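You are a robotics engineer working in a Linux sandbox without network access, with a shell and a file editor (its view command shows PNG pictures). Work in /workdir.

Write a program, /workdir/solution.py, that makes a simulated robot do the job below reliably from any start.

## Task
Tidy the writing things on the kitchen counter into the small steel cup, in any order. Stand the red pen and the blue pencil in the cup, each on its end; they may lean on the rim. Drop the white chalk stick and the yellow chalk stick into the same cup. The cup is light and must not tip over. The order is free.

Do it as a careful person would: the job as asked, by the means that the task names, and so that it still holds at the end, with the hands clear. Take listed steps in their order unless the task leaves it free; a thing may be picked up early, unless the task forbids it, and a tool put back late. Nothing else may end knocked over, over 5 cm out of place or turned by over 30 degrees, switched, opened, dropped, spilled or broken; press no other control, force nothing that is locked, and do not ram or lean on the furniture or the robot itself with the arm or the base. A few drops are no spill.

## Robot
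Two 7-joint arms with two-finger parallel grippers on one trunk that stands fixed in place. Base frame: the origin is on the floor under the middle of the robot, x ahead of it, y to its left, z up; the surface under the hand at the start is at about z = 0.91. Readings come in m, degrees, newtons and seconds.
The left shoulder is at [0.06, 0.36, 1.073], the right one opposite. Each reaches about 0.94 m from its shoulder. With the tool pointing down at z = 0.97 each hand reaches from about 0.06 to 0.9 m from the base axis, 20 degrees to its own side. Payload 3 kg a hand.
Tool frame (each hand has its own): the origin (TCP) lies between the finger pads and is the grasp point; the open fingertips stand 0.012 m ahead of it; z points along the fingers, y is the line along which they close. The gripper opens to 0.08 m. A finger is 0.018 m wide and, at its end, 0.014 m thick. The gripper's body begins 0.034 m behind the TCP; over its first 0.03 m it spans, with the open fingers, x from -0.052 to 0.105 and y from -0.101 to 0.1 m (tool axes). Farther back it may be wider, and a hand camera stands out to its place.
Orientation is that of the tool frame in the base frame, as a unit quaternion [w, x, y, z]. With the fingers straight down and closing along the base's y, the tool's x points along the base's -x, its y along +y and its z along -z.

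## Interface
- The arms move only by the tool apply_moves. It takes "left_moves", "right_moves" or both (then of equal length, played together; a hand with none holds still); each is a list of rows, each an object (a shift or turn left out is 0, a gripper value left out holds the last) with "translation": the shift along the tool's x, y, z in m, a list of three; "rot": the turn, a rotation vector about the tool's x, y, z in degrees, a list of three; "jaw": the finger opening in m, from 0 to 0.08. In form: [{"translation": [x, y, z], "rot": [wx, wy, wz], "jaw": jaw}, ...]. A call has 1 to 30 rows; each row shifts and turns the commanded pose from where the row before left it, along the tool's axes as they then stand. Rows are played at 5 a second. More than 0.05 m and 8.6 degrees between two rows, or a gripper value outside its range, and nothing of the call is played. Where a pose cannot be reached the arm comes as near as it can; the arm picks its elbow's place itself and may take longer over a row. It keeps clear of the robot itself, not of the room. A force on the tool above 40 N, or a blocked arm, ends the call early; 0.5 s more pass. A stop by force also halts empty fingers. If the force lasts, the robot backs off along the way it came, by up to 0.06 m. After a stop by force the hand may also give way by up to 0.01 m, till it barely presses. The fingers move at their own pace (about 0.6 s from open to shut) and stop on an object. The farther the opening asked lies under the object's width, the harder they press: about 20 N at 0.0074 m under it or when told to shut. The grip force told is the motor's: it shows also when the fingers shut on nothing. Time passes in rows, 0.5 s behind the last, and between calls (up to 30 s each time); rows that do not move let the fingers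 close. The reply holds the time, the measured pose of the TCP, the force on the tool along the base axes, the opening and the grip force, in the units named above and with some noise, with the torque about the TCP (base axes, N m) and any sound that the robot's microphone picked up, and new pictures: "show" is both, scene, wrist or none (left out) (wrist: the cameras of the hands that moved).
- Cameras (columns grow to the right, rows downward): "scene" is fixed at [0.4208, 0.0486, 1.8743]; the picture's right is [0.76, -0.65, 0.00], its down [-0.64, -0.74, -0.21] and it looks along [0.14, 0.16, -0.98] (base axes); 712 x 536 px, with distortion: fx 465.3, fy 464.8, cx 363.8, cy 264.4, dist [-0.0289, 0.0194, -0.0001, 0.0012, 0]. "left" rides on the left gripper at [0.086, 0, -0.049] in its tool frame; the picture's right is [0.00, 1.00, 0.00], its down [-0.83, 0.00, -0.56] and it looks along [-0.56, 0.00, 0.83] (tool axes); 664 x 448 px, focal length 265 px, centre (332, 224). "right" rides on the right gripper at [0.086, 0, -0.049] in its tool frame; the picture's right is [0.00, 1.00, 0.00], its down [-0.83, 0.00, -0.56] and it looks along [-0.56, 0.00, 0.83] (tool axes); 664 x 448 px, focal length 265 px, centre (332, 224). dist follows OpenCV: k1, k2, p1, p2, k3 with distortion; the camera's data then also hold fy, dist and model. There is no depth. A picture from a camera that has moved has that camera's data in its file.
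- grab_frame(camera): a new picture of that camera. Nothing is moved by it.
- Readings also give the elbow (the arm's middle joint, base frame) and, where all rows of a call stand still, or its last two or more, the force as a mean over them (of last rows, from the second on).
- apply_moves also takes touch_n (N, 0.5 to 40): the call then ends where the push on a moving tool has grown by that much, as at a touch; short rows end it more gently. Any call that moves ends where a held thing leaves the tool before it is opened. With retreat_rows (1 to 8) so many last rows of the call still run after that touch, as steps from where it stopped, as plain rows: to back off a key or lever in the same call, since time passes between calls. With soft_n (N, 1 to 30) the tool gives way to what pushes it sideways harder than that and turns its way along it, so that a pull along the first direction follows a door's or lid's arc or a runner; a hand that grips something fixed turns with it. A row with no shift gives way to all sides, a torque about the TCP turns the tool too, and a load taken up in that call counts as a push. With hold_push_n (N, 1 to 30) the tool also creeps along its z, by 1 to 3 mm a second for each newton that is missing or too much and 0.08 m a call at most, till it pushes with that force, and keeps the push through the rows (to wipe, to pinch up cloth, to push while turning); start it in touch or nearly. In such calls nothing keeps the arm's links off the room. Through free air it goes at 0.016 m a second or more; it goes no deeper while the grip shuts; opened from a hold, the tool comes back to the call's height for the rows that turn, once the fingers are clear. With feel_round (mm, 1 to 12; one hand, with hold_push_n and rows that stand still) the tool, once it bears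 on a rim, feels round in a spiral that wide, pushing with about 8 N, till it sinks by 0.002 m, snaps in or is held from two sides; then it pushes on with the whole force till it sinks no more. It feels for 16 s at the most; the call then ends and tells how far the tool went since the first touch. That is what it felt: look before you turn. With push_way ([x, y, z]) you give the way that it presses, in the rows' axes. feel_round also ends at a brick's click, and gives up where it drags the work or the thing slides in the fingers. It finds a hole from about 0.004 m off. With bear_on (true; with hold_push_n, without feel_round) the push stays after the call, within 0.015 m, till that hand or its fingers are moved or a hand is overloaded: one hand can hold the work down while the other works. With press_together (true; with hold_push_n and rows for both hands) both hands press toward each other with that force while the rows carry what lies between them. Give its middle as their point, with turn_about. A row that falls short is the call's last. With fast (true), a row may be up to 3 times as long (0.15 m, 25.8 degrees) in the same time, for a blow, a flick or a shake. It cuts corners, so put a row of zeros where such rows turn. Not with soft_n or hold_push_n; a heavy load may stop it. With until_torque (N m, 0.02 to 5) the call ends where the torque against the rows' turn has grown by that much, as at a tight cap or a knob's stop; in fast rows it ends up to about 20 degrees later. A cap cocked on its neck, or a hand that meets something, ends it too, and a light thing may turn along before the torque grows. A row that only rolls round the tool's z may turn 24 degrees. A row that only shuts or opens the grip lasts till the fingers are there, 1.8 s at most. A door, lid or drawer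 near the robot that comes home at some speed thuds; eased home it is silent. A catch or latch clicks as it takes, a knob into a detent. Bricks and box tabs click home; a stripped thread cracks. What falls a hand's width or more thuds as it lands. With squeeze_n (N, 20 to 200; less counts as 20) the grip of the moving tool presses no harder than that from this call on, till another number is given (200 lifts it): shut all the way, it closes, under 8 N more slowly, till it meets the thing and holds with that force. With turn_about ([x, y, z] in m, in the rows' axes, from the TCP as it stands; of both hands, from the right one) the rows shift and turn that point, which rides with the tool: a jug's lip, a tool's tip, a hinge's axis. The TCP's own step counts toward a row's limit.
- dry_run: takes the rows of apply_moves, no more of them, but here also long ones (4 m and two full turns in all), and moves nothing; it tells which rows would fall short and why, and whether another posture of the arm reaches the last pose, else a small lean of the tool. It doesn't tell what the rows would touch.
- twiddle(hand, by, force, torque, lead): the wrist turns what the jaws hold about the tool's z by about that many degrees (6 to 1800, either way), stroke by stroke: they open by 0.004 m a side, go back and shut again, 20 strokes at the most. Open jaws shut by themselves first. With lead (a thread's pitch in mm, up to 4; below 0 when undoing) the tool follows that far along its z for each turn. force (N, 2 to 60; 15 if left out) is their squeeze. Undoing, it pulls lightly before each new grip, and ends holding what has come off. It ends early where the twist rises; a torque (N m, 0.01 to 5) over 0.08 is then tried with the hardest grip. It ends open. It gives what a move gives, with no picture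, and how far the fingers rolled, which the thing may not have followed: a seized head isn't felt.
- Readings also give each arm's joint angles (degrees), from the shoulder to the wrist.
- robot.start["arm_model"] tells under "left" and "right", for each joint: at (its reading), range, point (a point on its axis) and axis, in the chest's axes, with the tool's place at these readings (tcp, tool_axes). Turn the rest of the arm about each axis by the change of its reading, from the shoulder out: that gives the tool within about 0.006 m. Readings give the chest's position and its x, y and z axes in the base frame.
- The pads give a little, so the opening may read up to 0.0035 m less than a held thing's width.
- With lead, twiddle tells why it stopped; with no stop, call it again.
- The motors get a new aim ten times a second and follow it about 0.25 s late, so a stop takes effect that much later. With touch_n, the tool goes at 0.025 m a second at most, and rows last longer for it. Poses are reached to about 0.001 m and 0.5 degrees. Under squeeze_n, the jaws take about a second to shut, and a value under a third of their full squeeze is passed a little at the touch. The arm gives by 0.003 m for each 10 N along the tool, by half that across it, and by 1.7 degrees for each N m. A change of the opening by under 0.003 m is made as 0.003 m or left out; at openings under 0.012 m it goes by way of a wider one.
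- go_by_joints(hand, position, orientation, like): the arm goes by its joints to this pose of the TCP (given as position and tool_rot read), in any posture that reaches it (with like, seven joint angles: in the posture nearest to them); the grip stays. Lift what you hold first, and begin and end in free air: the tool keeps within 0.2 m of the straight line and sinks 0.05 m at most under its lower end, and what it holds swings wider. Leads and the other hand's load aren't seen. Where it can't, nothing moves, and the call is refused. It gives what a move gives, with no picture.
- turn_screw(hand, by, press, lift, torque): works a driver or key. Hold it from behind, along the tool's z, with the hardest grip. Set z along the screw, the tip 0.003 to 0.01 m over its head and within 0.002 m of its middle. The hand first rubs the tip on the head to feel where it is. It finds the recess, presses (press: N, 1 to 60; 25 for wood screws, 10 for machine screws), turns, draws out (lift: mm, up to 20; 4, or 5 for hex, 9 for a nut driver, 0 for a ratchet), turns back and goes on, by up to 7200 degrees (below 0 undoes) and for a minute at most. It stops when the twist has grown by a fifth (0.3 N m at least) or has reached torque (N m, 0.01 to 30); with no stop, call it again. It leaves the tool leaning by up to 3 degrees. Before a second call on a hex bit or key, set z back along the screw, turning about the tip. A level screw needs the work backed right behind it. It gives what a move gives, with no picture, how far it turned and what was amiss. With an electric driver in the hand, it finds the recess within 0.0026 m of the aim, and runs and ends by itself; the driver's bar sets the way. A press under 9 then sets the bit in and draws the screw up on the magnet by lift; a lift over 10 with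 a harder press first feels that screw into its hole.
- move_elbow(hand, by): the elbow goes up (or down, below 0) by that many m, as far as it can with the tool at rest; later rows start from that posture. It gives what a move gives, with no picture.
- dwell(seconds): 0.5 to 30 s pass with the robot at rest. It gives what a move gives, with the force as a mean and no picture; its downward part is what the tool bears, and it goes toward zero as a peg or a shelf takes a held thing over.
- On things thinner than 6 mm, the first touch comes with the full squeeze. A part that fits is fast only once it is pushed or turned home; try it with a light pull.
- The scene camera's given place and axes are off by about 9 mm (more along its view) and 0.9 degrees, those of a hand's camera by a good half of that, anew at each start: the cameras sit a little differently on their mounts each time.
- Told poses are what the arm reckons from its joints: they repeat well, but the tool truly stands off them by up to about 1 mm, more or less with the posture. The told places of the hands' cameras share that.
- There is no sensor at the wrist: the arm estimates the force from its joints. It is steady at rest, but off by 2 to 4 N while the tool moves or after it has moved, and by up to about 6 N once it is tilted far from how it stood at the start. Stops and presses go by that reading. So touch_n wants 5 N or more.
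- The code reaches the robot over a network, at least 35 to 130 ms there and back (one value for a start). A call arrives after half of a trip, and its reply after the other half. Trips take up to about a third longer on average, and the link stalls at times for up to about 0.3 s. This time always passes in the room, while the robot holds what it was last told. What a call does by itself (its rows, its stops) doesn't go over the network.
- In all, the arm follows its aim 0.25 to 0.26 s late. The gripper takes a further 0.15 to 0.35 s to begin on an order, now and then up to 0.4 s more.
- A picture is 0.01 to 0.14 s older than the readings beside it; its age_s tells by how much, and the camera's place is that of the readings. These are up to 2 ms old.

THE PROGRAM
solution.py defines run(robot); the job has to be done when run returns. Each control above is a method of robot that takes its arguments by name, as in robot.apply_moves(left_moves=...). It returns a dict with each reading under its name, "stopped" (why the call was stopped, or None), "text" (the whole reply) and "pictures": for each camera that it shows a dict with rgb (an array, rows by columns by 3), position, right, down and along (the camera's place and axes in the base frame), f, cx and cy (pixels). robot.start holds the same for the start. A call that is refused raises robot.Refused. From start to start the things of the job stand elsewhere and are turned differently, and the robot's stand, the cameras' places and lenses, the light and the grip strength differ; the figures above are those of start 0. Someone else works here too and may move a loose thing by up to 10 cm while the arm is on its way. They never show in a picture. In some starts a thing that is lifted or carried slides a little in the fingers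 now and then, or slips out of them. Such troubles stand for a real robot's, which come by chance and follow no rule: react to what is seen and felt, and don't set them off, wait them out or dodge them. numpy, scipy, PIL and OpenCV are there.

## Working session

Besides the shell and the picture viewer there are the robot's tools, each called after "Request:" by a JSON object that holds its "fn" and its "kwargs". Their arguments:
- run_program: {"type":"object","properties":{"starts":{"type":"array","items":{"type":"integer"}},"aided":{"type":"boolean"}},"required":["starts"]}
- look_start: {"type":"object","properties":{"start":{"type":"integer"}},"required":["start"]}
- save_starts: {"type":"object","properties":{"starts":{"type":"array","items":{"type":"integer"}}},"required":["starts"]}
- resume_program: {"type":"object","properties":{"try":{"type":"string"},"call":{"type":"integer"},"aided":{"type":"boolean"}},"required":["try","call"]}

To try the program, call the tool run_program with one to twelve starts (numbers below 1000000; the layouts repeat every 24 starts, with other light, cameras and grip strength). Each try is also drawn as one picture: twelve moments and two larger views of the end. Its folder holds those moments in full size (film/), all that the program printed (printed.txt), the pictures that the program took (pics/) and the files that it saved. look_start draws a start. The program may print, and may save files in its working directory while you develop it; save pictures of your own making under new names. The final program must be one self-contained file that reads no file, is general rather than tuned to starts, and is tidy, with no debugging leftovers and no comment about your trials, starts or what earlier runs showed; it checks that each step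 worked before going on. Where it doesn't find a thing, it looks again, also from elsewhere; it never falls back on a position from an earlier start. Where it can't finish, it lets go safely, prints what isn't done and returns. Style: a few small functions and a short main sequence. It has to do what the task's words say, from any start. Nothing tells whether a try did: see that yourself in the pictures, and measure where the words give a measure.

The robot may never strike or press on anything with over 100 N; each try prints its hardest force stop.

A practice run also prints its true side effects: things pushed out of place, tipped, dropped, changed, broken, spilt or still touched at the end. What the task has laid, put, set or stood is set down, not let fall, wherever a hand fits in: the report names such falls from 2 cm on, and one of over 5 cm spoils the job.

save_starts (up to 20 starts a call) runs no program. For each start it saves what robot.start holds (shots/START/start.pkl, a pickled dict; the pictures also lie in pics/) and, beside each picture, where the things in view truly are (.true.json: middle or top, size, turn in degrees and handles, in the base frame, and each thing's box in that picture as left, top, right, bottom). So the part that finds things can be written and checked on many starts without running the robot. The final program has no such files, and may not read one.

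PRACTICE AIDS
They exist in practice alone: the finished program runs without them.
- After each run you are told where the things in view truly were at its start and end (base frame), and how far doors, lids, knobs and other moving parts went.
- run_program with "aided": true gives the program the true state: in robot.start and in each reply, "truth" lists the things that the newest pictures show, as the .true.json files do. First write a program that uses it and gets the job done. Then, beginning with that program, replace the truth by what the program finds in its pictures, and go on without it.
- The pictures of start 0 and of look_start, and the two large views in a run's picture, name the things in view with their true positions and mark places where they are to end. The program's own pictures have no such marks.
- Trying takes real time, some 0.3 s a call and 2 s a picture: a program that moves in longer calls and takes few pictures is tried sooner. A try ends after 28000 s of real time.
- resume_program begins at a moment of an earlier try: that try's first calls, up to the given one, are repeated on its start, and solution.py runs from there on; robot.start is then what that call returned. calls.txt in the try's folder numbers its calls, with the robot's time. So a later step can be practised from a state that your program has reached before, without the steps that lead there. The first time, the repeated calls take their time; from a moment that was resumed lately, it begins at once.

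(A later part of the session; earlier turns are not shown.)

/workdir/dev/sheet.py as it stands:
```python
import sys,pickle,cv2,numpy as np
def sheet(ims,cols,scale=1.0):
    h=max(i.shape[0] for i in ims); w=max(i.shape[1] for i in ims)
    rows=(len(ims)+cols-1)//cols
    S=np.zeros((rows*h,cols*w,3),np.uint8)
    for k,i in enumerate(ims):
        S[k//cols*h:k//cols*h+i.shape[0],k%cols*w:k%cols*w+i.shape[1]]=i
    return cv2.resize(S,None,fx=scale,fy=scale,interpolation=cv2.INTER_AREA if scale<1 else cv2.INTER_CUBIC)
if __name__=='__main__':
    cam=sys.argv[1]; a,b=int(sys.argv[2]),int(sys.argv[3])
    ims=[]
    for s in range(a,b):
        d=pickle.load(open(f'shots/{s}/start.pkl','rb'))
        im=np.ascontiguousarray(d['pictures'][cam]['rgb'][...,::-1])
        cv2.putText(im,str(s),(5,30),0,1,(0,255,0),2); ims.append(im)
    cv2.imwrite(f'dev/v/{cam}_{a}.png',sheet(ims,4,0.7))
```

View /workdir/dev/v/scene_0.png

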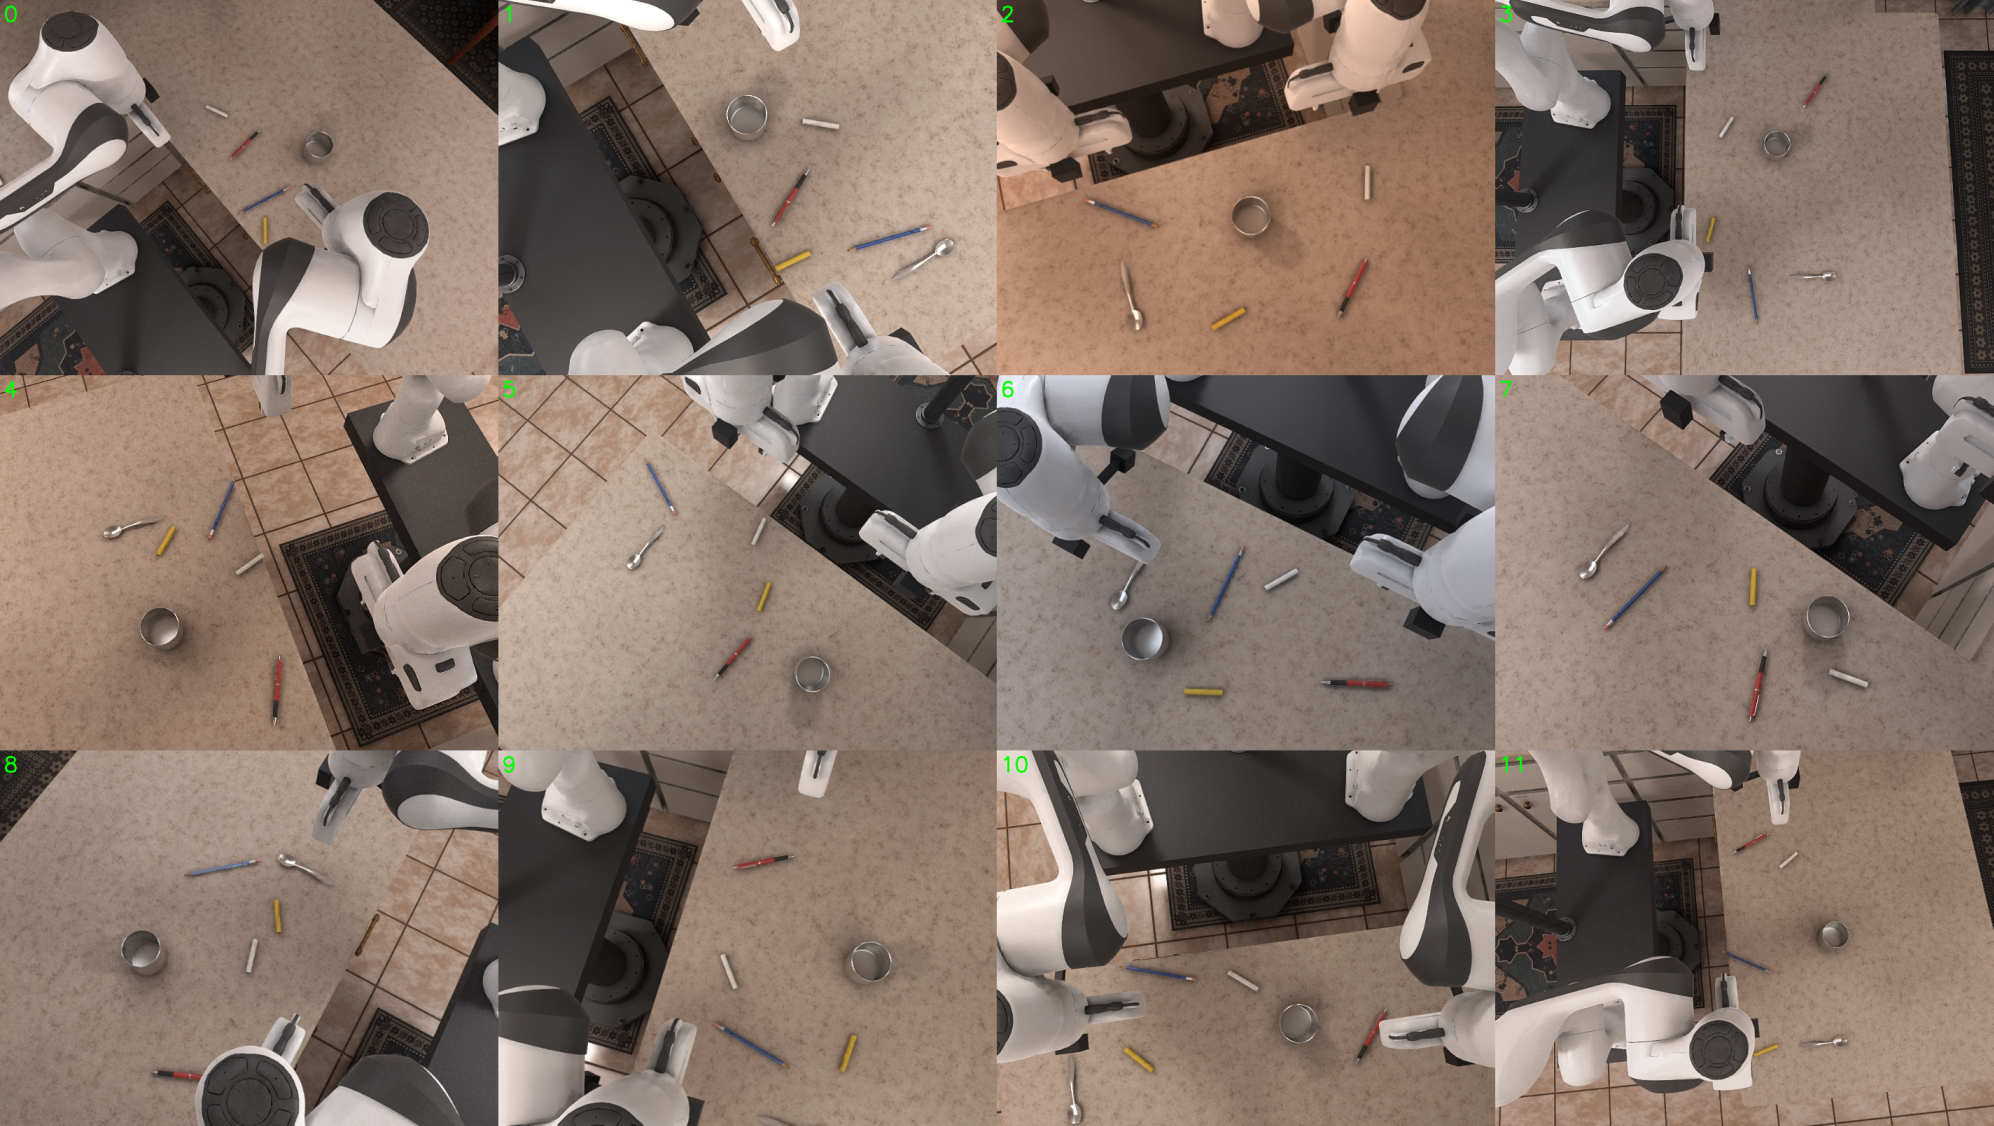

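View /workdir/dev/v/scene_12.png

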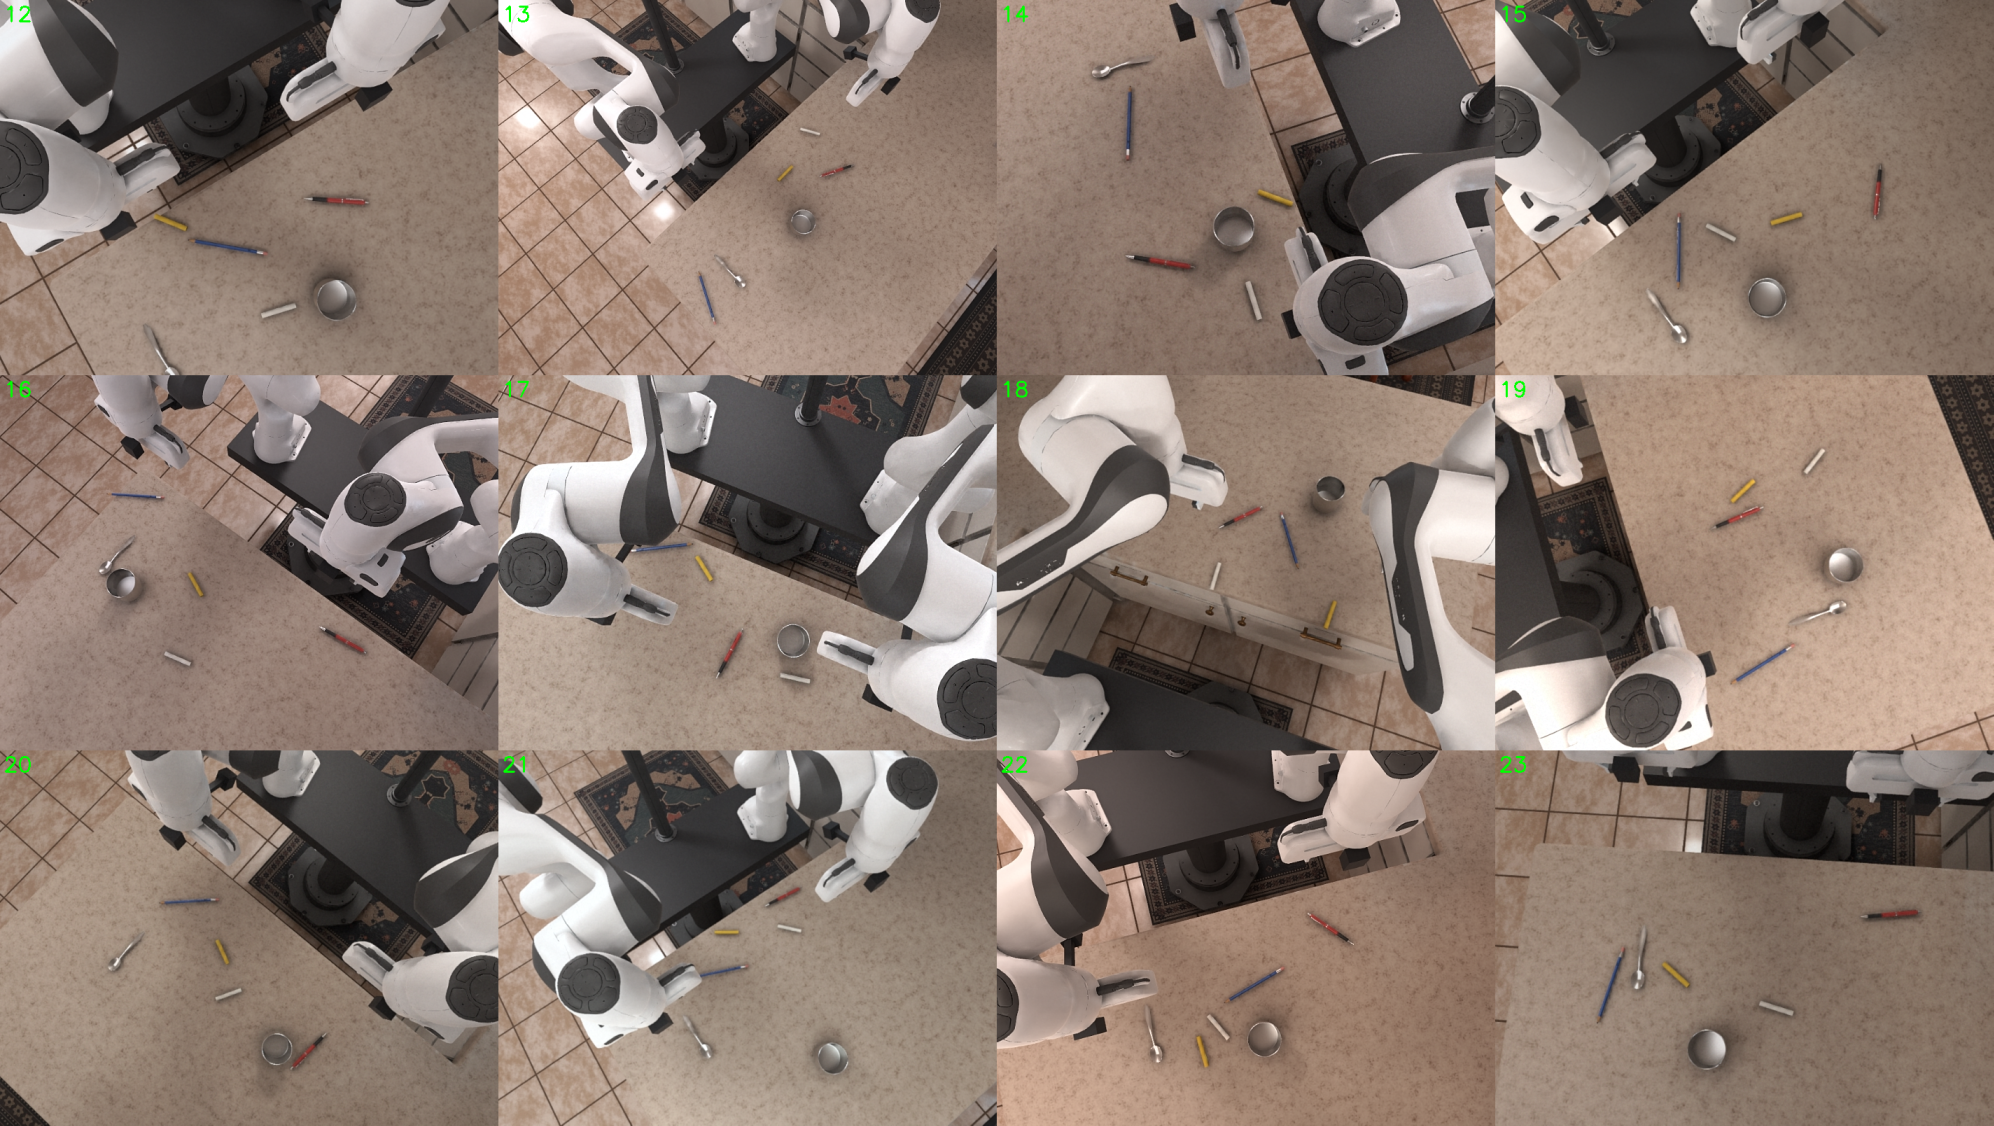

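View /workdir/dev/v/right_0.png

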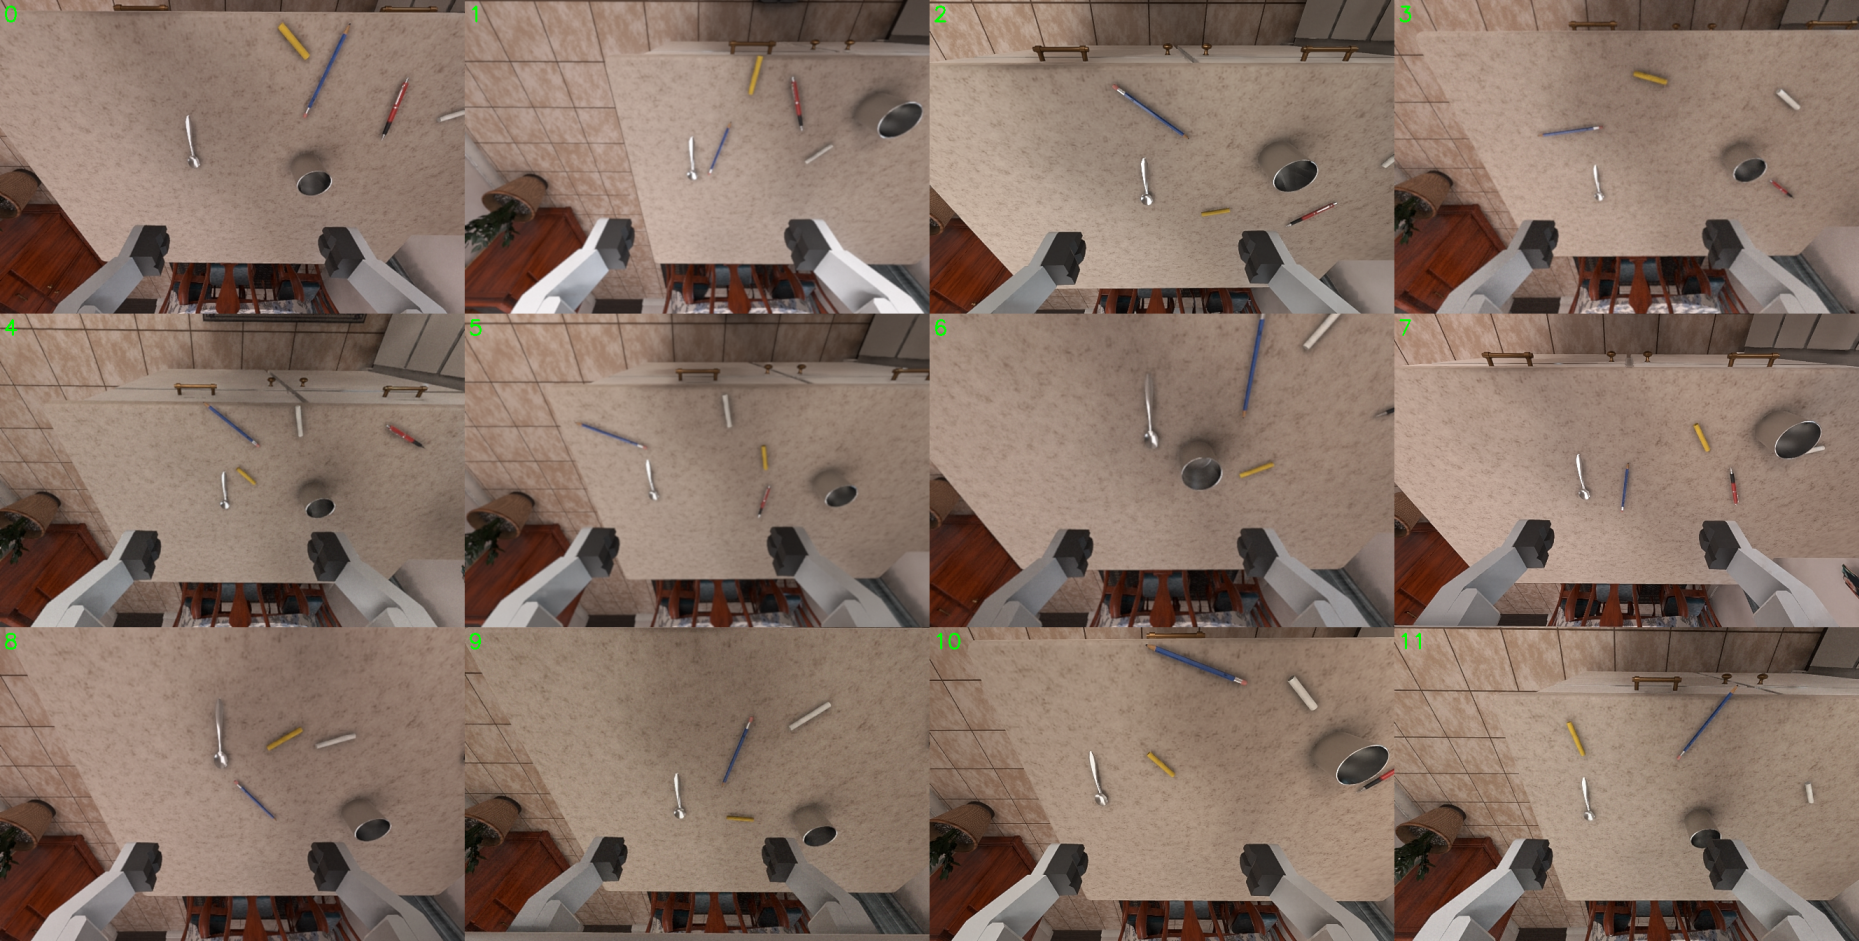

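```bash
cd /workdir; cat > dev/base.py <<'E'
import numpy as np, pickle, cv2
from scipy.spatial.transform import Rotation as Rot, Slerp
def pose(r,h):
    w,x,y,z=r[h+'_tool_rot']; return np.array(r[h+'_position']),Rot.from_quat([x,y,z,w]).as_matrix()
def toolR(yaw,tilt=0):
    # yaw: heading of tool x (camera side); tilt>0: fingers point toward the heading
    return (Rot.from_euler('z',yaw,degrees=True)*Rot.from_euler('y',-tilt,degrees=True)).as_matrix()@np.diag([1.,-1,-1])
class R:
    def __init__(s,robot):
        s.robot=robot; s.last=robot.start; s.log=[]
    def rows(s,p0,R0,p1,R1,step=0.04,turn=8):
        rv=Rot.from_matrix(R0.T@R1).as_rotvec()
        n=max(1,int(np.ceil(max(np.linalg.norm(p1-p0)/step,np.degrees(np.linalg.norm(rv))/turn))))
        out=[]
        for i in range(n):
            Ri=R0@Rot.from_rotvec(rv*i/n).as_matrix()
            out.append({'translation':(Ri.T@(p1-p0)/n).tolist(),'rot':np.degrees(rv/n).tolist()})
        return out
    def go(s,h,p,Rm=None,jaw=None,step=0.04,turn=8,per=30,**kw):
        p0,R0=pose(s.last,h)
        rows=s.rows(p0,R0,np.array(p,float),R0 if Rm is None else Rm,step,turn)
        if jaw is not None:
            for r in rows: r['jaw']=jaw
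        for i in range(0,len(rows),per):
            s.last=s.robot.apply_moves(**{h+'_moves':rows[i:i+per]},**kw)
            s.log.append({k:v for k,v in s.last.items() if k!='pictures'})
            if s.last['stopped']: print('STOP',s.last['stopped']); break
        p1,R1=pose(s.last,h)
        print(h,'t',s.last['t'],'err',np.round((p1-p)*1000,1),'rot',None if Rm is None else round(np.degrees(Rot.from_matrix(R1.T@Rm).magnitude()),1),'q',s.last[h+'_joint angles'],'F',s.last[h+'_wrist_force'],'w',s.last[h+'_width'],s.last[h+'_grasp_force'])
        return s.last
E
cat dev/base.py > solution.py; cat >> solution.py <<'E'
def run(robot):
    r=R(robot)
    print([a for a in dir(robot) if not a.startswith('_')])
    print(robot.start['truth'])
    d=robot.dry_run(left_moves=[{'translation':[-0.2,0,0.1]},{'translation':[-0.5,0,0.0]},{'rot':[0,0,170]}]); print(d)
    d=robot.dry_run(left_moves=[{'translation':[-0.2,0,0.1]},{'rot':[0,0,170]}]); print(d)
    d=robot.dry_run(left_moves=[{'translation':[-0.2,0,0.1]},{'rot':[0,0,-170]}]); print(d)
    d=robot.dry_run(left_moves=[{'translation':[0,-0.45,0.0]}]); print(d)
    g=robot.grab_frame(camera='left'); print({k:(v if k!='pictures' else list(v)) for k,v in g.items()})
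    x=r.go('right',[0.55,-0.1,1.15],toolR(180),show='both'); print(x['text']); print(x.keys())
    # left hand looks at the right gripper from the side
    x=r.go('left',[0.55,0.2,1.2],toolR(180))
    x=r.go('left',[0.55,0.2,1.2],toolR(90))
    x=r.go('left',[0.55,0.2,1.2],toolR(90,-55),show='wrist')
    x=r.go('right',[0.55,-0.03,1.15],toolR(180),jaw=0.01); robot.grab_frame(camera='left')
    x=r.go('right',[0.55,-0.03,1.15],toolR(270),jaw=0.01); robot.grab_frame(camera='left')
    x=r.go('right',[0.55,-0.03,1.15],toolR(180),jaw=0.03);x=r.go('right',[0.55,-0.03,1.15],toolR(90),jaw=0.03); robot.grab_frame(camera='left')
    x=r.go('right',[0.55,-0.2,1.15],toolR(180),jaw=0.03)
    x=r.go('left',[0.45,0.4,1.25],toolR(180))
    x=r.go('left',[0.45,0.4,1.25],toolR(270,-50),show='wrist')
    x=r.go('left',[0.45,0.4,1.25],toolR(180))
    x=r.go('left',[0.3,0.55,1.3],toolR(180),show='both')
    x=r.go('right',[0.3,-0.55,1.3],toolR(180),show='both')
    # look into the cup
    x=r.go('left',[0.74,0.159,1.12],toolR(180,15),show='wrist')
    x=r.go('left',[0.761,0.159,1.03],toolR(180,25),show='wrist')
    x=r.go('left',[0.62,0.3,1.05],toolR(180,25),show='wrist')
    x=r.go('left',[0.55,0.13,1.05],toolR(180,25),show='wrist')
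    pickle.dump(r.log,open('log.pkl','wb'))
E
```

```text
(no output)
```

Request:
{"fn": "run_program", "kwargs": {"starts": [0], "aided": true}}

```text
start 0: the program ran to its end; ended at 49 s after 26 calls; force stops 0; side effects: none; picture: runs/003_start0/film.png
truly, at the start (base frame, m): pen middle [0.614, 0.317, 0.915], turned 5.0 degrees; grinder cup top [0.761, 0.159, 0.914], turned -144.0 degrees; pencil middle [0.544, 0.148, 0.914], turned 167.0 degrees; chalk stick middle [0.616, 0.461, 0.915], turned -157.0 degrees; grounds cup middle [0.761, 0.159, 0.948], turned -144.0 degrees; chalk stick middle [0.485, 0.078, 0.915], turned -40.0 degrees; teaspoon middle [0.7, -0.131, 0.914], turned -90.0 degrees
truly, at the end (base frame, m): pen middle [0.614, 0.317, 0.915], turned 5.0 degrees; grinder cup top [0.761, 0.159, 0.914], turned -144.0 degrees; pencil middle [0.544, 0.148, 0.914], turned 167.0 degrees; chalk stick middle [0.616, 0.461, 0.915], turned -157.0 degrees; grounds cup middle [0.761, 0.159, 0.948], turned -144.0 degrees; chalk stick middle [0.485, 0.078, 0.915], turned -40.0 degrees; teaspoon middle [0.7, -0.131, 0.914], turned -90.0 degrees; kitchen towel drawer middle [0.672, 0.369, 0.742], slid to -0.0 (shut 0.0, open 0.413)
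truly, parts that move: silverware drawer slides from 0 (shut) to 413 (open) mm: 0 at the start, 0 to 0 on the way, 0 at the end; kitchen towel drawer slides from 0 (shut) to 413 (open) mm: -0 at the start, -0 to -0 on the way, -0 at the end
1.0, 0.0, 0.0], [0.0, 1.0, -0.0002], [0.0, 0.0002, 1.0]]
dict_keys(['stopped', 'text', 't', 'left_position', 'left_tool_rot', 'left_wrist_force', 'left_ft_torque', 'left_width', 'left_grasp_force', 'left_joint angles', 'left_elbow', 'right_position', 'right_tool_rot', 'right_wrist_force', 'right_ft_torque', 'right_width', 'right_grasp_force', 'right_joint angles', 'right_elbow', "right joints allow a turn about the tool's z of", 'chest position', 'chest axes', 'truth', 'pictures'])
left t 4.2 err [ 0.5 -0.4 -0.1] rot 0.3 q [3.3, -8.6, 13.8, 109.0, 1.9, 79.4, 16.6] F [4.0, 2.3, 2.8] w 0.08 0.0
left t 7.2 err [ 0.1 -0.1 -0.2] rot 0.5 q [9.1, -8.7, 8.2, 109.4, 1.6, 79.1, -73.4] F [4.0, 0.7, 1.1] w 0.08 0.0
left t 9.3 err [-0.2 -0.6  0.1] rot 0.6 q [9.2, -12.0, -7.5, 122.9, 55.7, 75.7, -106.0] F [3.7, 1.4, 2.3] w 0.08 0.0
right t 10.8 err [ 0.  -0.1  0.1] rot 0.3 q [29.0, 5.3, 5.2, 100.2, -0.6, 74.7, 34.5] F [0.0, 0.0, -0.4] w 0.0095 0.1
right t 14.0 err [-0.1  0.2  0.1] rot 0.4 q [25.3, 5.1, 9.0, 100.6, -0.6, 74.1, -55.8] F [-0.6, 0.5, 0.2] w 0.0095 0.0
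right t 17.2 err [0.1 0.2 0. ] rot 0.3 q [27.7, 5.3, 6.6, 100.2, -0.7, 74.5, 34.6] F [0.8, -0.2, 0.1] w 0.0294 0.0
right t 22.4 err [ 0.1 -0.7  0.4] rot 0.1 q [104.7, 45.5, -96.8, 97.4, 45.2, 89.5, 94.7] F [1.6, 0.3, -0.3] w 0.0294 0.0
right t 25.6 err [ 0.9  0.8 -0.5] rot 0.7 q [121.2, 24.4, -113.2, 115.0, 23.1, 76.5, -0.4] F [-0.7, 0.6, -0.4] w 0.0294 0.0
left t 28.9 err [ 0.1  0.4 -0.1] rot 0.3 q [-20.9, -29.9, 10.9, 121.4, 5.7, 88.2, -11.5] F [2.6, 1.1, 1.1] w 0.08 0.1
left t 32.1 err [0.3 0.  0. ] rot 0.3 q [-55.1, -52.9, 49.7, 131.3, -11.0, 74.1, 77.2] F [3.5, -0.3, 0.6] w 0.08 0.0
left t 35.4 err [ 0.3 -0.7 -0.6] rot 0.6 q [-19.3, -29.9, 9.9, 121.5, 5.3, 87.9, -11.1] F [3.1, 0.8, 0.9] w 0.08 0.0
left t 38.0 err [0.7 0.  1.8] rot 0.6 q [-25.7, -41.8, -7.1, 121.8, -5.2, 99.8, -31.5] F [2.8, -2.4, 2.0] w 0.08 0.1
right t 41.2 err [-0.8  0.8  0.4] rot 0.1 q [97.1, 48.6, -156.2, 121.4, 18.1, 103.8, -62.2] F [0.7, -0.4, 0.5] w 0.0294 0.1
left t 45.4 err [-7.8  2.7  0.9] rot 0.2 q [10.1, 56.4, 20.2, 22.4, -12.0, 116.3, 19.6] F [3.8, 0.0, 0.1] w 0.08 0.1
left t 46.4 err [-29.    2.9  87.2] rot 10.1 q [10.9, 58.5, 20.0, 19.0, -12.4, 117.7, 19.2] F [4.2, 1.6, 1.8] w 0.08 0.1
left t 48.2 err [ 103.5 -127.    61.9] rot 9.4 q [12.7, 65.2, 23.1, 6.2, -17.2, 124.0, 17.6] F [4.6, -0.9, 1.9] w 0.08 0.0
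left t 49.1 err [173.1  42.5  61.9] rot 9.3 q [12.4, 65.3, 27.2, 6.2, -21.0, 124.1, 17.9] F [5.3, 0.7, 0.8] w 0.08 0.0
```

```bash
cd /workdir; ls runs/003_start0 runs/003_start0/pics; head -c 9000 runs/003_start0/printed.txt; cat runs/003_start0/calls.txt | head -40
```

```text
runs/003_start0:
calls.txt
film
film.png
log.pkl
pics
printed.txt
solution.py

runs/003_start0/pics:
000_left.json
000_left.png
000_right.json
000_right.png
000_scene.json
000_scene.png
005_left.json
005_left.png
006_right.json
006_right.png
006_scene.json
006_scene.png
010_left.json
010_left.png
012_left.json
012_left.png
015_left.json
015_left.png
019_left.json
019_left.png
023_left.json
023_left.png
026_left.json
026_left.png
026_scene.json
026_scene.png
027_right.json
027_right.png
027_scene.json
027_scene.png
028_left.json
028_left.png
029_left.json
029_left.png
031_left.json
031_left.png
032_left.json
032_left.png
['Refused', 'start']
[{'name': 'pen', 'centre': [0.614, 0.317, 0.915], 'size': [0.142, 0.012, 0.01], 'yaw': 5.0, 'tilt': 0, 'foot_top_z': [0.91, 0.92]}, {'name': 'grinder cup', 'top': [0.761, 0.159, 0.914], 'size': [0.051, 0.051], 'yaw': -144.0}, {'name': 'pencil', 'centre': [0.544, 0.148, 0.914], 'size': [0.172, 0.008, 0.008], 'yaw': 167.0, 'tilt': 0, 'foot_top_z': [0.91, 0.918]}, {'name': 'chalk stick', 'centre': [0.616, 0.461, 0.915], 'size': [0.011, 0.075, 0.01], 'yaw': -157.0, 'tilt': 0, 'foot_top_z': [0.91, 0.92]}, {'name': 'grounds cup', 'centre': [0.761, 0.159, 0.948], 'size': [0.078, 0.074, 0.075], 'yaw': -144.0, 'tilt': 0, 'foot_top_z': [0.91, 0.985]}, {'name': 'chalk stick', 'centre': [0.485, 0.078, 0.915], 'size': [0.011, 0.075, 0.01], 'yaw': -40.0, 'tilt': 0, 'foot_top_z': [0.91, 0.92]}, {'name': 'teaspoon', 'centre': [0.7, -0.131, 0.914], 'size': [0.025, 0.145, 0.008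], 'yaw': -90.0, 'tilt': 1, 'foot_top_z': [0.909, 0.918]}]
{'stopped': None, 'text': 'left hand would fall short: row 2, 3 (row 2: the arm is stretched; short by 0.31 m and 0.0 degrees; no clear posture reaches the last pose from here)', 'left hand would fall short': 'row 2, 3 (row 2: the arm is stretched; short by 0.31 m and 0.0 degrees; no clear posture reaches the last pose from here)', 'truth': [{'name': 'pen', 'centre': [0.614, 0.317, 0.915], 'size': [0.142, 0.012, 0.01], 'yaw': 5.0, 'tilt': 0, 'foot_top_z': [0.91, 0.92]}, {'name': 'grinder cup', 'top': [0.761, 0.159, 0.914], 'size': [0.051, 0.051], 'yaw': -144.0}, {'name': 'pencil', 'centre': [0.544, 0.148, 0.914], 'size': [0.172, 0.008, 0.008], 'yaw': 167.0, 'tilt': 0, 'foot_top_z': [0.91, 0.918]}, {'name': 'chalk stick', 'centre': [0.616, 0.461, 0.915], 'size': [0.011, 0.075, 0.01], 'yaw': -157.0, 'tilt': 0, 'foot_top_z': [0.91, 0.92]}, {'name': 'grounds cup', 'centre': [0.761, 0.159, 0.948], 'size': [0.078, 0.074, 0.075], 'yaw': -144.0, 'tilt': 0, 'foot_top_z': [0.91, 0.985]}, {'name': 'chalk stick', 'centre': [0.485, 0.078, 0.915], 'size': [0.011, 0.075, 0.01], 'yaw': -40.0, 'tilt': 0, 'foot_top_z': [0.91, 0.92]}, {'name': 'teaspoon', 'centre': [0.7, -0.131, 0.914], 'size': [0.025, 0.145, 0.008], 'yaw': -90.0, 'tilt': 1, 'foot_top_z': [0.909, 0.918]}], 'pictures': {}}
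{'stopped': None, 'text': 'every row is in reach', 'every row is in reach': '', 'truth': [{'name': 'pen', 'centre': [0.614, 0.317, 0.915], 'size': [0.142, 0.012, 0.01], 'yaw': 5.0, 'tilt': 0, 'foot_top_z': [0.91, 0.92]}, {'name': 'grinder cup', 'top': [0.761, 0.159, 0.914], 'size': [0.051, 0.051], 'yaw': -144.0}, {'name': 'pencil', 'centre': [0.544, 0.148, 0.914], 'size': [0.172, 0.008, 0.008], 'yaw': 167.0, 'tilt': 0, 'foot_top_z': [0.91, 0.918]}, {'name': 'chalk stick', 'centre': [0.616, 0.461, 0.915], 'size': [0.011, 0.075, 0.01], 'yaw': -157.0, 'tilt': 0, 'foot_top_z': [0.91, 0.92]}, {'name': 'grounds cup', 'centre': [0.761, 0.159, 0.948], 'size': [0.078, 0.074, 0.075], 'yaw': -144.0, 'tilt': 0, 'foot_top_z': [0.91, 0.985]}, {'name': 'chalk stick', 'centre': [0.485, 0.078, 0.915], 'size': [0.011, 0.075, 0.01], 'yaw': -40.0, 'tilt': 0, 'foot_top_z': [0.91, 0.92]}, {'name': 'teaspoon', 'centre': [0.7, -0.131, 0.914], 'size': [0.025, 0.145, 0.008], 'yaw': -90.0, 'tilt': 1, 'foot_top_z': [0.909, 0.918]}], 'pictures': {}}
{'stopped': None, 'text': 'every row is in reach', 'every row is in reach': '', 'truth': [{'name': 'pen', 'centre': [0.614, 0.317, 0.915], 'size': [0.142, 0.012, 0.01], 'yaw': 5.0, 'tilt': 0, 'foot_top_z': [0.91, 0.92]}, {'name': 'grinder cup', 'top': [0.761, 0.159, 0.914], 'size': [0.051, 0.051], 'yaw': -144.0}, {'name': 'pencil', 'centre': [0.544, 0.148, 0.914], 'size': [0.172, 0.008, 0.008], 'yaw': 167.0, 'tilt': 0, 'foot_top_z': [0.91, 0.918]}, {'name': 'chalk stick', 'centre': [0.616, 0.461, 0.915], 'size': [0.011, 0.075, 0.01], 'yaw': -157.0, 'tilt': 0, 'foot_top_z': [0.91, 0.92]}, {'name': 'grounds cup', 'centre': [0.761, 0.159, 0.948], 'size': [0.078, 0.074, 0.075], 'yaw': -144.0, 'tilt': 0, 'foot_top_z': [0.91, 0.985]}, {'name': 'chalk stick', 'centre':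 [0.485, 0.078, 0.915], 'size': [0.011, 0.075, 0.01], 'yaw': -40.0, 'tilt': 0, 'foot_top_z': [0.91, 0.92]}, {'name': 'teaspoon', 'centre': [0.7, -0.131, 0.914], 'size': [0.025, 0.145, 0.008], 'yaw': -90.0, 'tilt': 1, 'foot_top_z': [0.909, 0.918]}], 'pictures': {}}
{'stopped': None, 'text': 'left hand would fall short: row 1 (row 1: the arm would meet the other arm; short by 0.115 m and 0.0 degrees; no clear posture reaches the last pose from here; it does with the tool turned by [-30.0, 0.0, 0.0] degrees about the base axes)', 'left hand would fall short': 'row 1 (row 1: the arm would meet the other arm; short by 0.115 m and 0.0 degrees; no clear posture reaches the last pose from here; it does with the tool turned by [-30.0, 0.0, 0.0] degrees about the base axes)', 'truth': [{'name': 'pen', 'centre': [0.614, 0.317, 0.915], 'size': [0.142, 0.012, 0.01], 'yaw': 5.0, 'tilt': 0, 'foot_top_z': [0.91, 0.92]}, {'name': 'grinder cup', 'top': [0.761, 0.159, 0.914], 'size': [0.051, 0.051], 'yaw': -144.0}, {'name': 'pencil', 'centre': [0.544, 0.148, 0.914], 'size': [0.172, 0.008, 0.008], 'yaw': 167.0, 'tilt': 0, 'foot_top_z': [0.91, 0.918]}, {'name': 'chalk stick', 'centre': [0.616, 0.461, 0.915], 'size': [0.011, 0.075, 0.01], 'yaw': -157.0, 'tilt': 0, 'foot_top_z': [0.91, 0.92]}, {'name': 'grounds cup', 'centre': [0.761, 0.159, 0.948], 'size': [0.078, 0.074, 0.075], 'yaw': -144.0, 'tilt': 0, 'foot_top_z': [0.91, 0.985]}, {'name': 'chalk stick', 'centre': [0.485, 0.078, 0.915], 'size': [0.011, 0.075, 0.01], 'yaw': -40.0, 'tilt': 0, 'foot_top_z': [0.91, 0.92]}, {'name': 'teaspoon', 'centre': [0.7, -0.131, 0.914], 'size': [0.025, 0.145, 0.008], 'yaw': -90.0, 'tilt': 1, 'foot_top_z': [0.909, 0.918]}], 'pictures': {}}
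{'stopped': None, 'text': 'taken', 'taken': '', 'truth': [{'name': 'pen', 'centre': [0.614, 0.317, 0.915], 'size': [0.142, 0.012, 0.01], 'yaw': 5.0, 'tilt': 0, 'foot_top_z': [0.91, 0.92]}, {'name': 'grinder cup', 'top': [0.761, 0.159, 0.914], 'size': [0.051, 0.051], 'yaw': -144.0}, {'name': 'pencil', 'centre': [0.544, 0.148, 0.914], 'size': [0.172, 0.008, 0.008], 'yaw': 167.0, 'tilt': 0, 'foot_top_z': [0.91, 0.918]}, {'name': 'chalk stick', 'centre': [0.616, 0.461, 0.915], 'size': [0.011, 0.075, 0.01], 'yaw': -157.0, 'tilt': 0, 'foot_top_z': [0.91, 0.92]}, {'name': 'grounds cup', 'centre': [0.761, 0.159, 0.948], 'size': [0.078, 0.074, 0.075], 'yaw': -144.0, 'tilt': 0, 'foot_top_z': [0.91, 0.985]}, {'name': 'chalk stick', 'centre': [0.485, 0.078, 0.915], 'size': [0.011, 0.075, 0.01], 'yaw': -40.0, 'tilt': 0, 'foot_top_z': [0.91, 0.92]}, {'name': 'teaspoon', 'centre': [0.7, -0.131, 0.914], 'size': [0.025, 0.145, 0.008], 'yaw': -90.0, 'tilt': 1, 'foot_top_z': [0.909, 0.918]}], 'pictures': ['left']}
right t 2.1 err [-0.6  0.1 -0.1] rot 0.1 q [26.0, -1.4, 1.9, 108.5, 0.1, 72.8, 27.9] F [1.2, 0.3, 0.6] w 0.08 0.0
t: 2.1
left_position: [0.427, 0.4272, 1.2226]
left_tool_rot: [0.0, 0.0, 1.0, 0.0]
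left_wrist_force: [1.1, 1.6, 1.2]
left_ft_torque: [-0.18, 0.14, 0.03]
left_width: 0.08
left_grasp_force: 0.1
left_joint angles: [-5.1, -33.4, -3.9, 128.5, -2.2, 84.8, -8.1]
left_elbow: [-0.0459, 0.3562, 1.3819]
right_position: [0.5494, -0.0999, 1.1499]
right_tool_rot: [0.0, 0.0, 1.0, 0.001]
right_wrist_force: [1.2, 0.3, 0.6]
right_ft_torque: [-0.1, 0.16, -0.07]
right_width: 0.08
right_grasp_force: 0.0
right_joint angles: [26.0, -1.4, 1.9, 108.5, 0.1, 72.8, 27.9]
right_elbow: [0.126, -0.3251, 1.3909]
right joints allow a turn about the tool's z of: [90.0, -230.0]
chest position: [-0.0001, 0.0001, 1.0731]
chest axes: [[1.0, 0.0, 0.0], [0.0, 1.0, -0.0002], [0.0, 0.0002, 1.0]]
dict_keys(['stopped', 'text', 't', 'left_position', 'left_tool_rot', 'left_wrist_force', 'left_ft_torque', 'left_width', 'left_grasp_force', 'left_joint angles', 'left_elbow', 'right_position', 'right_tool_rot', 'right_wrist_force', 'right_ft_torque', 'right_width', 'right_grasp_force', 'right_joint angles', 'right_elbow', "right joints allow a turn about the tool's z of", 'chest position', 'chest axes', 'truth', 'pictures'])
left t 4.2 err [ 0.5 -0.4 -0.1] rot 0.3 q [3.3, -8.6, 13.8, 109.0, 1.9, 79.4, 16.6] F [4.0, 2.3, 2.8] w 0.08 0.0
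left t 7.2 err [ 0.1 -0.1 -0.2] rot 0.5 q [9.1, -8.7, 8.2, 109.4, 1.6, 79.1, -73.4] F [4.0, 0.7, 1.1] w 0.08 0.0
left t 9.3 err [-0.2 -0.6  0.1] rot 0.6 q [9.2, -12.0, -7.5, 122.9, 55.7, 75.7, -106.0] F [3.7, 1.4, 2.3] w 0.08 0.0
right t 10.8 err [ 0.  -0.1  0.1] rot 0.3 q [29.0, 5.3, 5.2, 100.2, -0.6, 74.7, 34.5] F [0.0, 0.0, -0.4] w 0.0095 0.1
right t 14.0 err [-0.1  0.2  0.1] rot 0.4 q [25.3, 5.1, 9.0, 100.6, -0.6, 74.1, -55.8] F [-0.6, 0.5, 0.2] w 0.0095 0.0
right t 17.2 err [0.1 0.2 0. ] rot 0.3 q [27.7, 5.3, 6.6, 100.2, -0.7, 74.5, 34.6] F [0.8, -0.2, 0.1] w 0.0294 0.0
right t 22.4 err [ 0.1 -0.7  0.4] rot 0.1 q [104.7, 45.5, -96.8, 97.4, 45.2, 89.5, 94.7] F [1.6, 0.3, -0.3] w 0.0294 0.0
right t 25.6 err [ 0.9  0.8 -0.5] rot 0.7 q [121.2, 24.4, -113.2, 115.0, 23.1, 1 0.1 s dry_run
2 0.3 s dry_run
3 0.4 s dry_run
4 0.5 s dry_run
5 0.7 s grab_frame
6 2.1 s apply_moves
7 4.2 s apply_moves
8 7.2 s apply_moves
9 9.3 s apply_moves
10 10.8 s apply_moves
11 11.0 s grab_frame
12 14.0 s apply_moves
13 14.1 s grab_frame
14 17.2 s apply_moves
15 22.4 s apply_moves
16 22.6 s grab_frame
17 25.6 s apply_moves
18 28.9 s apply_moves
19 32.1 s apply_moves
20 35.4 s apply_moves
21 38.0 s apply_moves
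22 41.2 s apply_moves
23 45.4 s apply_moves
24 46.4 s apply_moves
25 48.2 s apply_moves
26 49.1 s apply_moves
```

View /workdir/runs/003_start0/film.png

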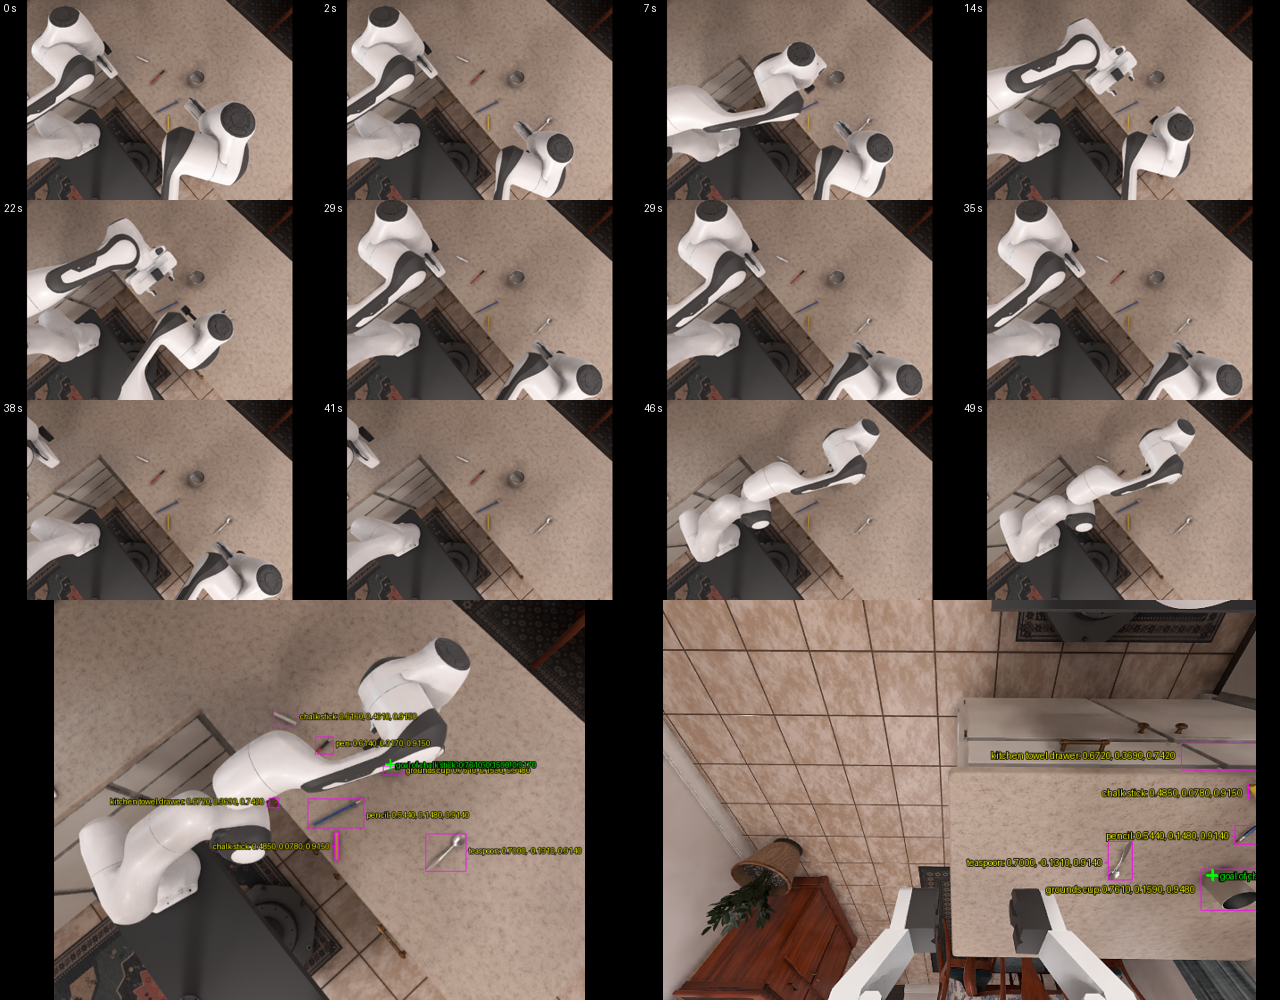

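```bash
cd /workdir; cat > dev/mont.py <<'E'
import sys,cv2,os
sys.path.insert(0,'dev')
from sheet import sheet
out,cols,scale=sys.argv[1],int(sys.argv[2]),float(sys.argv[3])
ims=[]
for f in sys.argv[4:]:
    im=cv2.imread(f); cv2.putText(im,f.split('/')[1][:14]+' '+os.path.basename(f)[:-4],(5,20),0,0.6,(0,255,0),2); ims.append(im)
cv2.imwrite(out,sheet(ims,cols,scale))
E
P=runs/003_start0/pics; python3 dev/mont.py dev/v/a.png 2 1.2 $P/012_left.png $P/015_left.png $P/019_left.png $P/023_left.png $P/028_left.png $P/026_left.png
```

```text
(no output)
```

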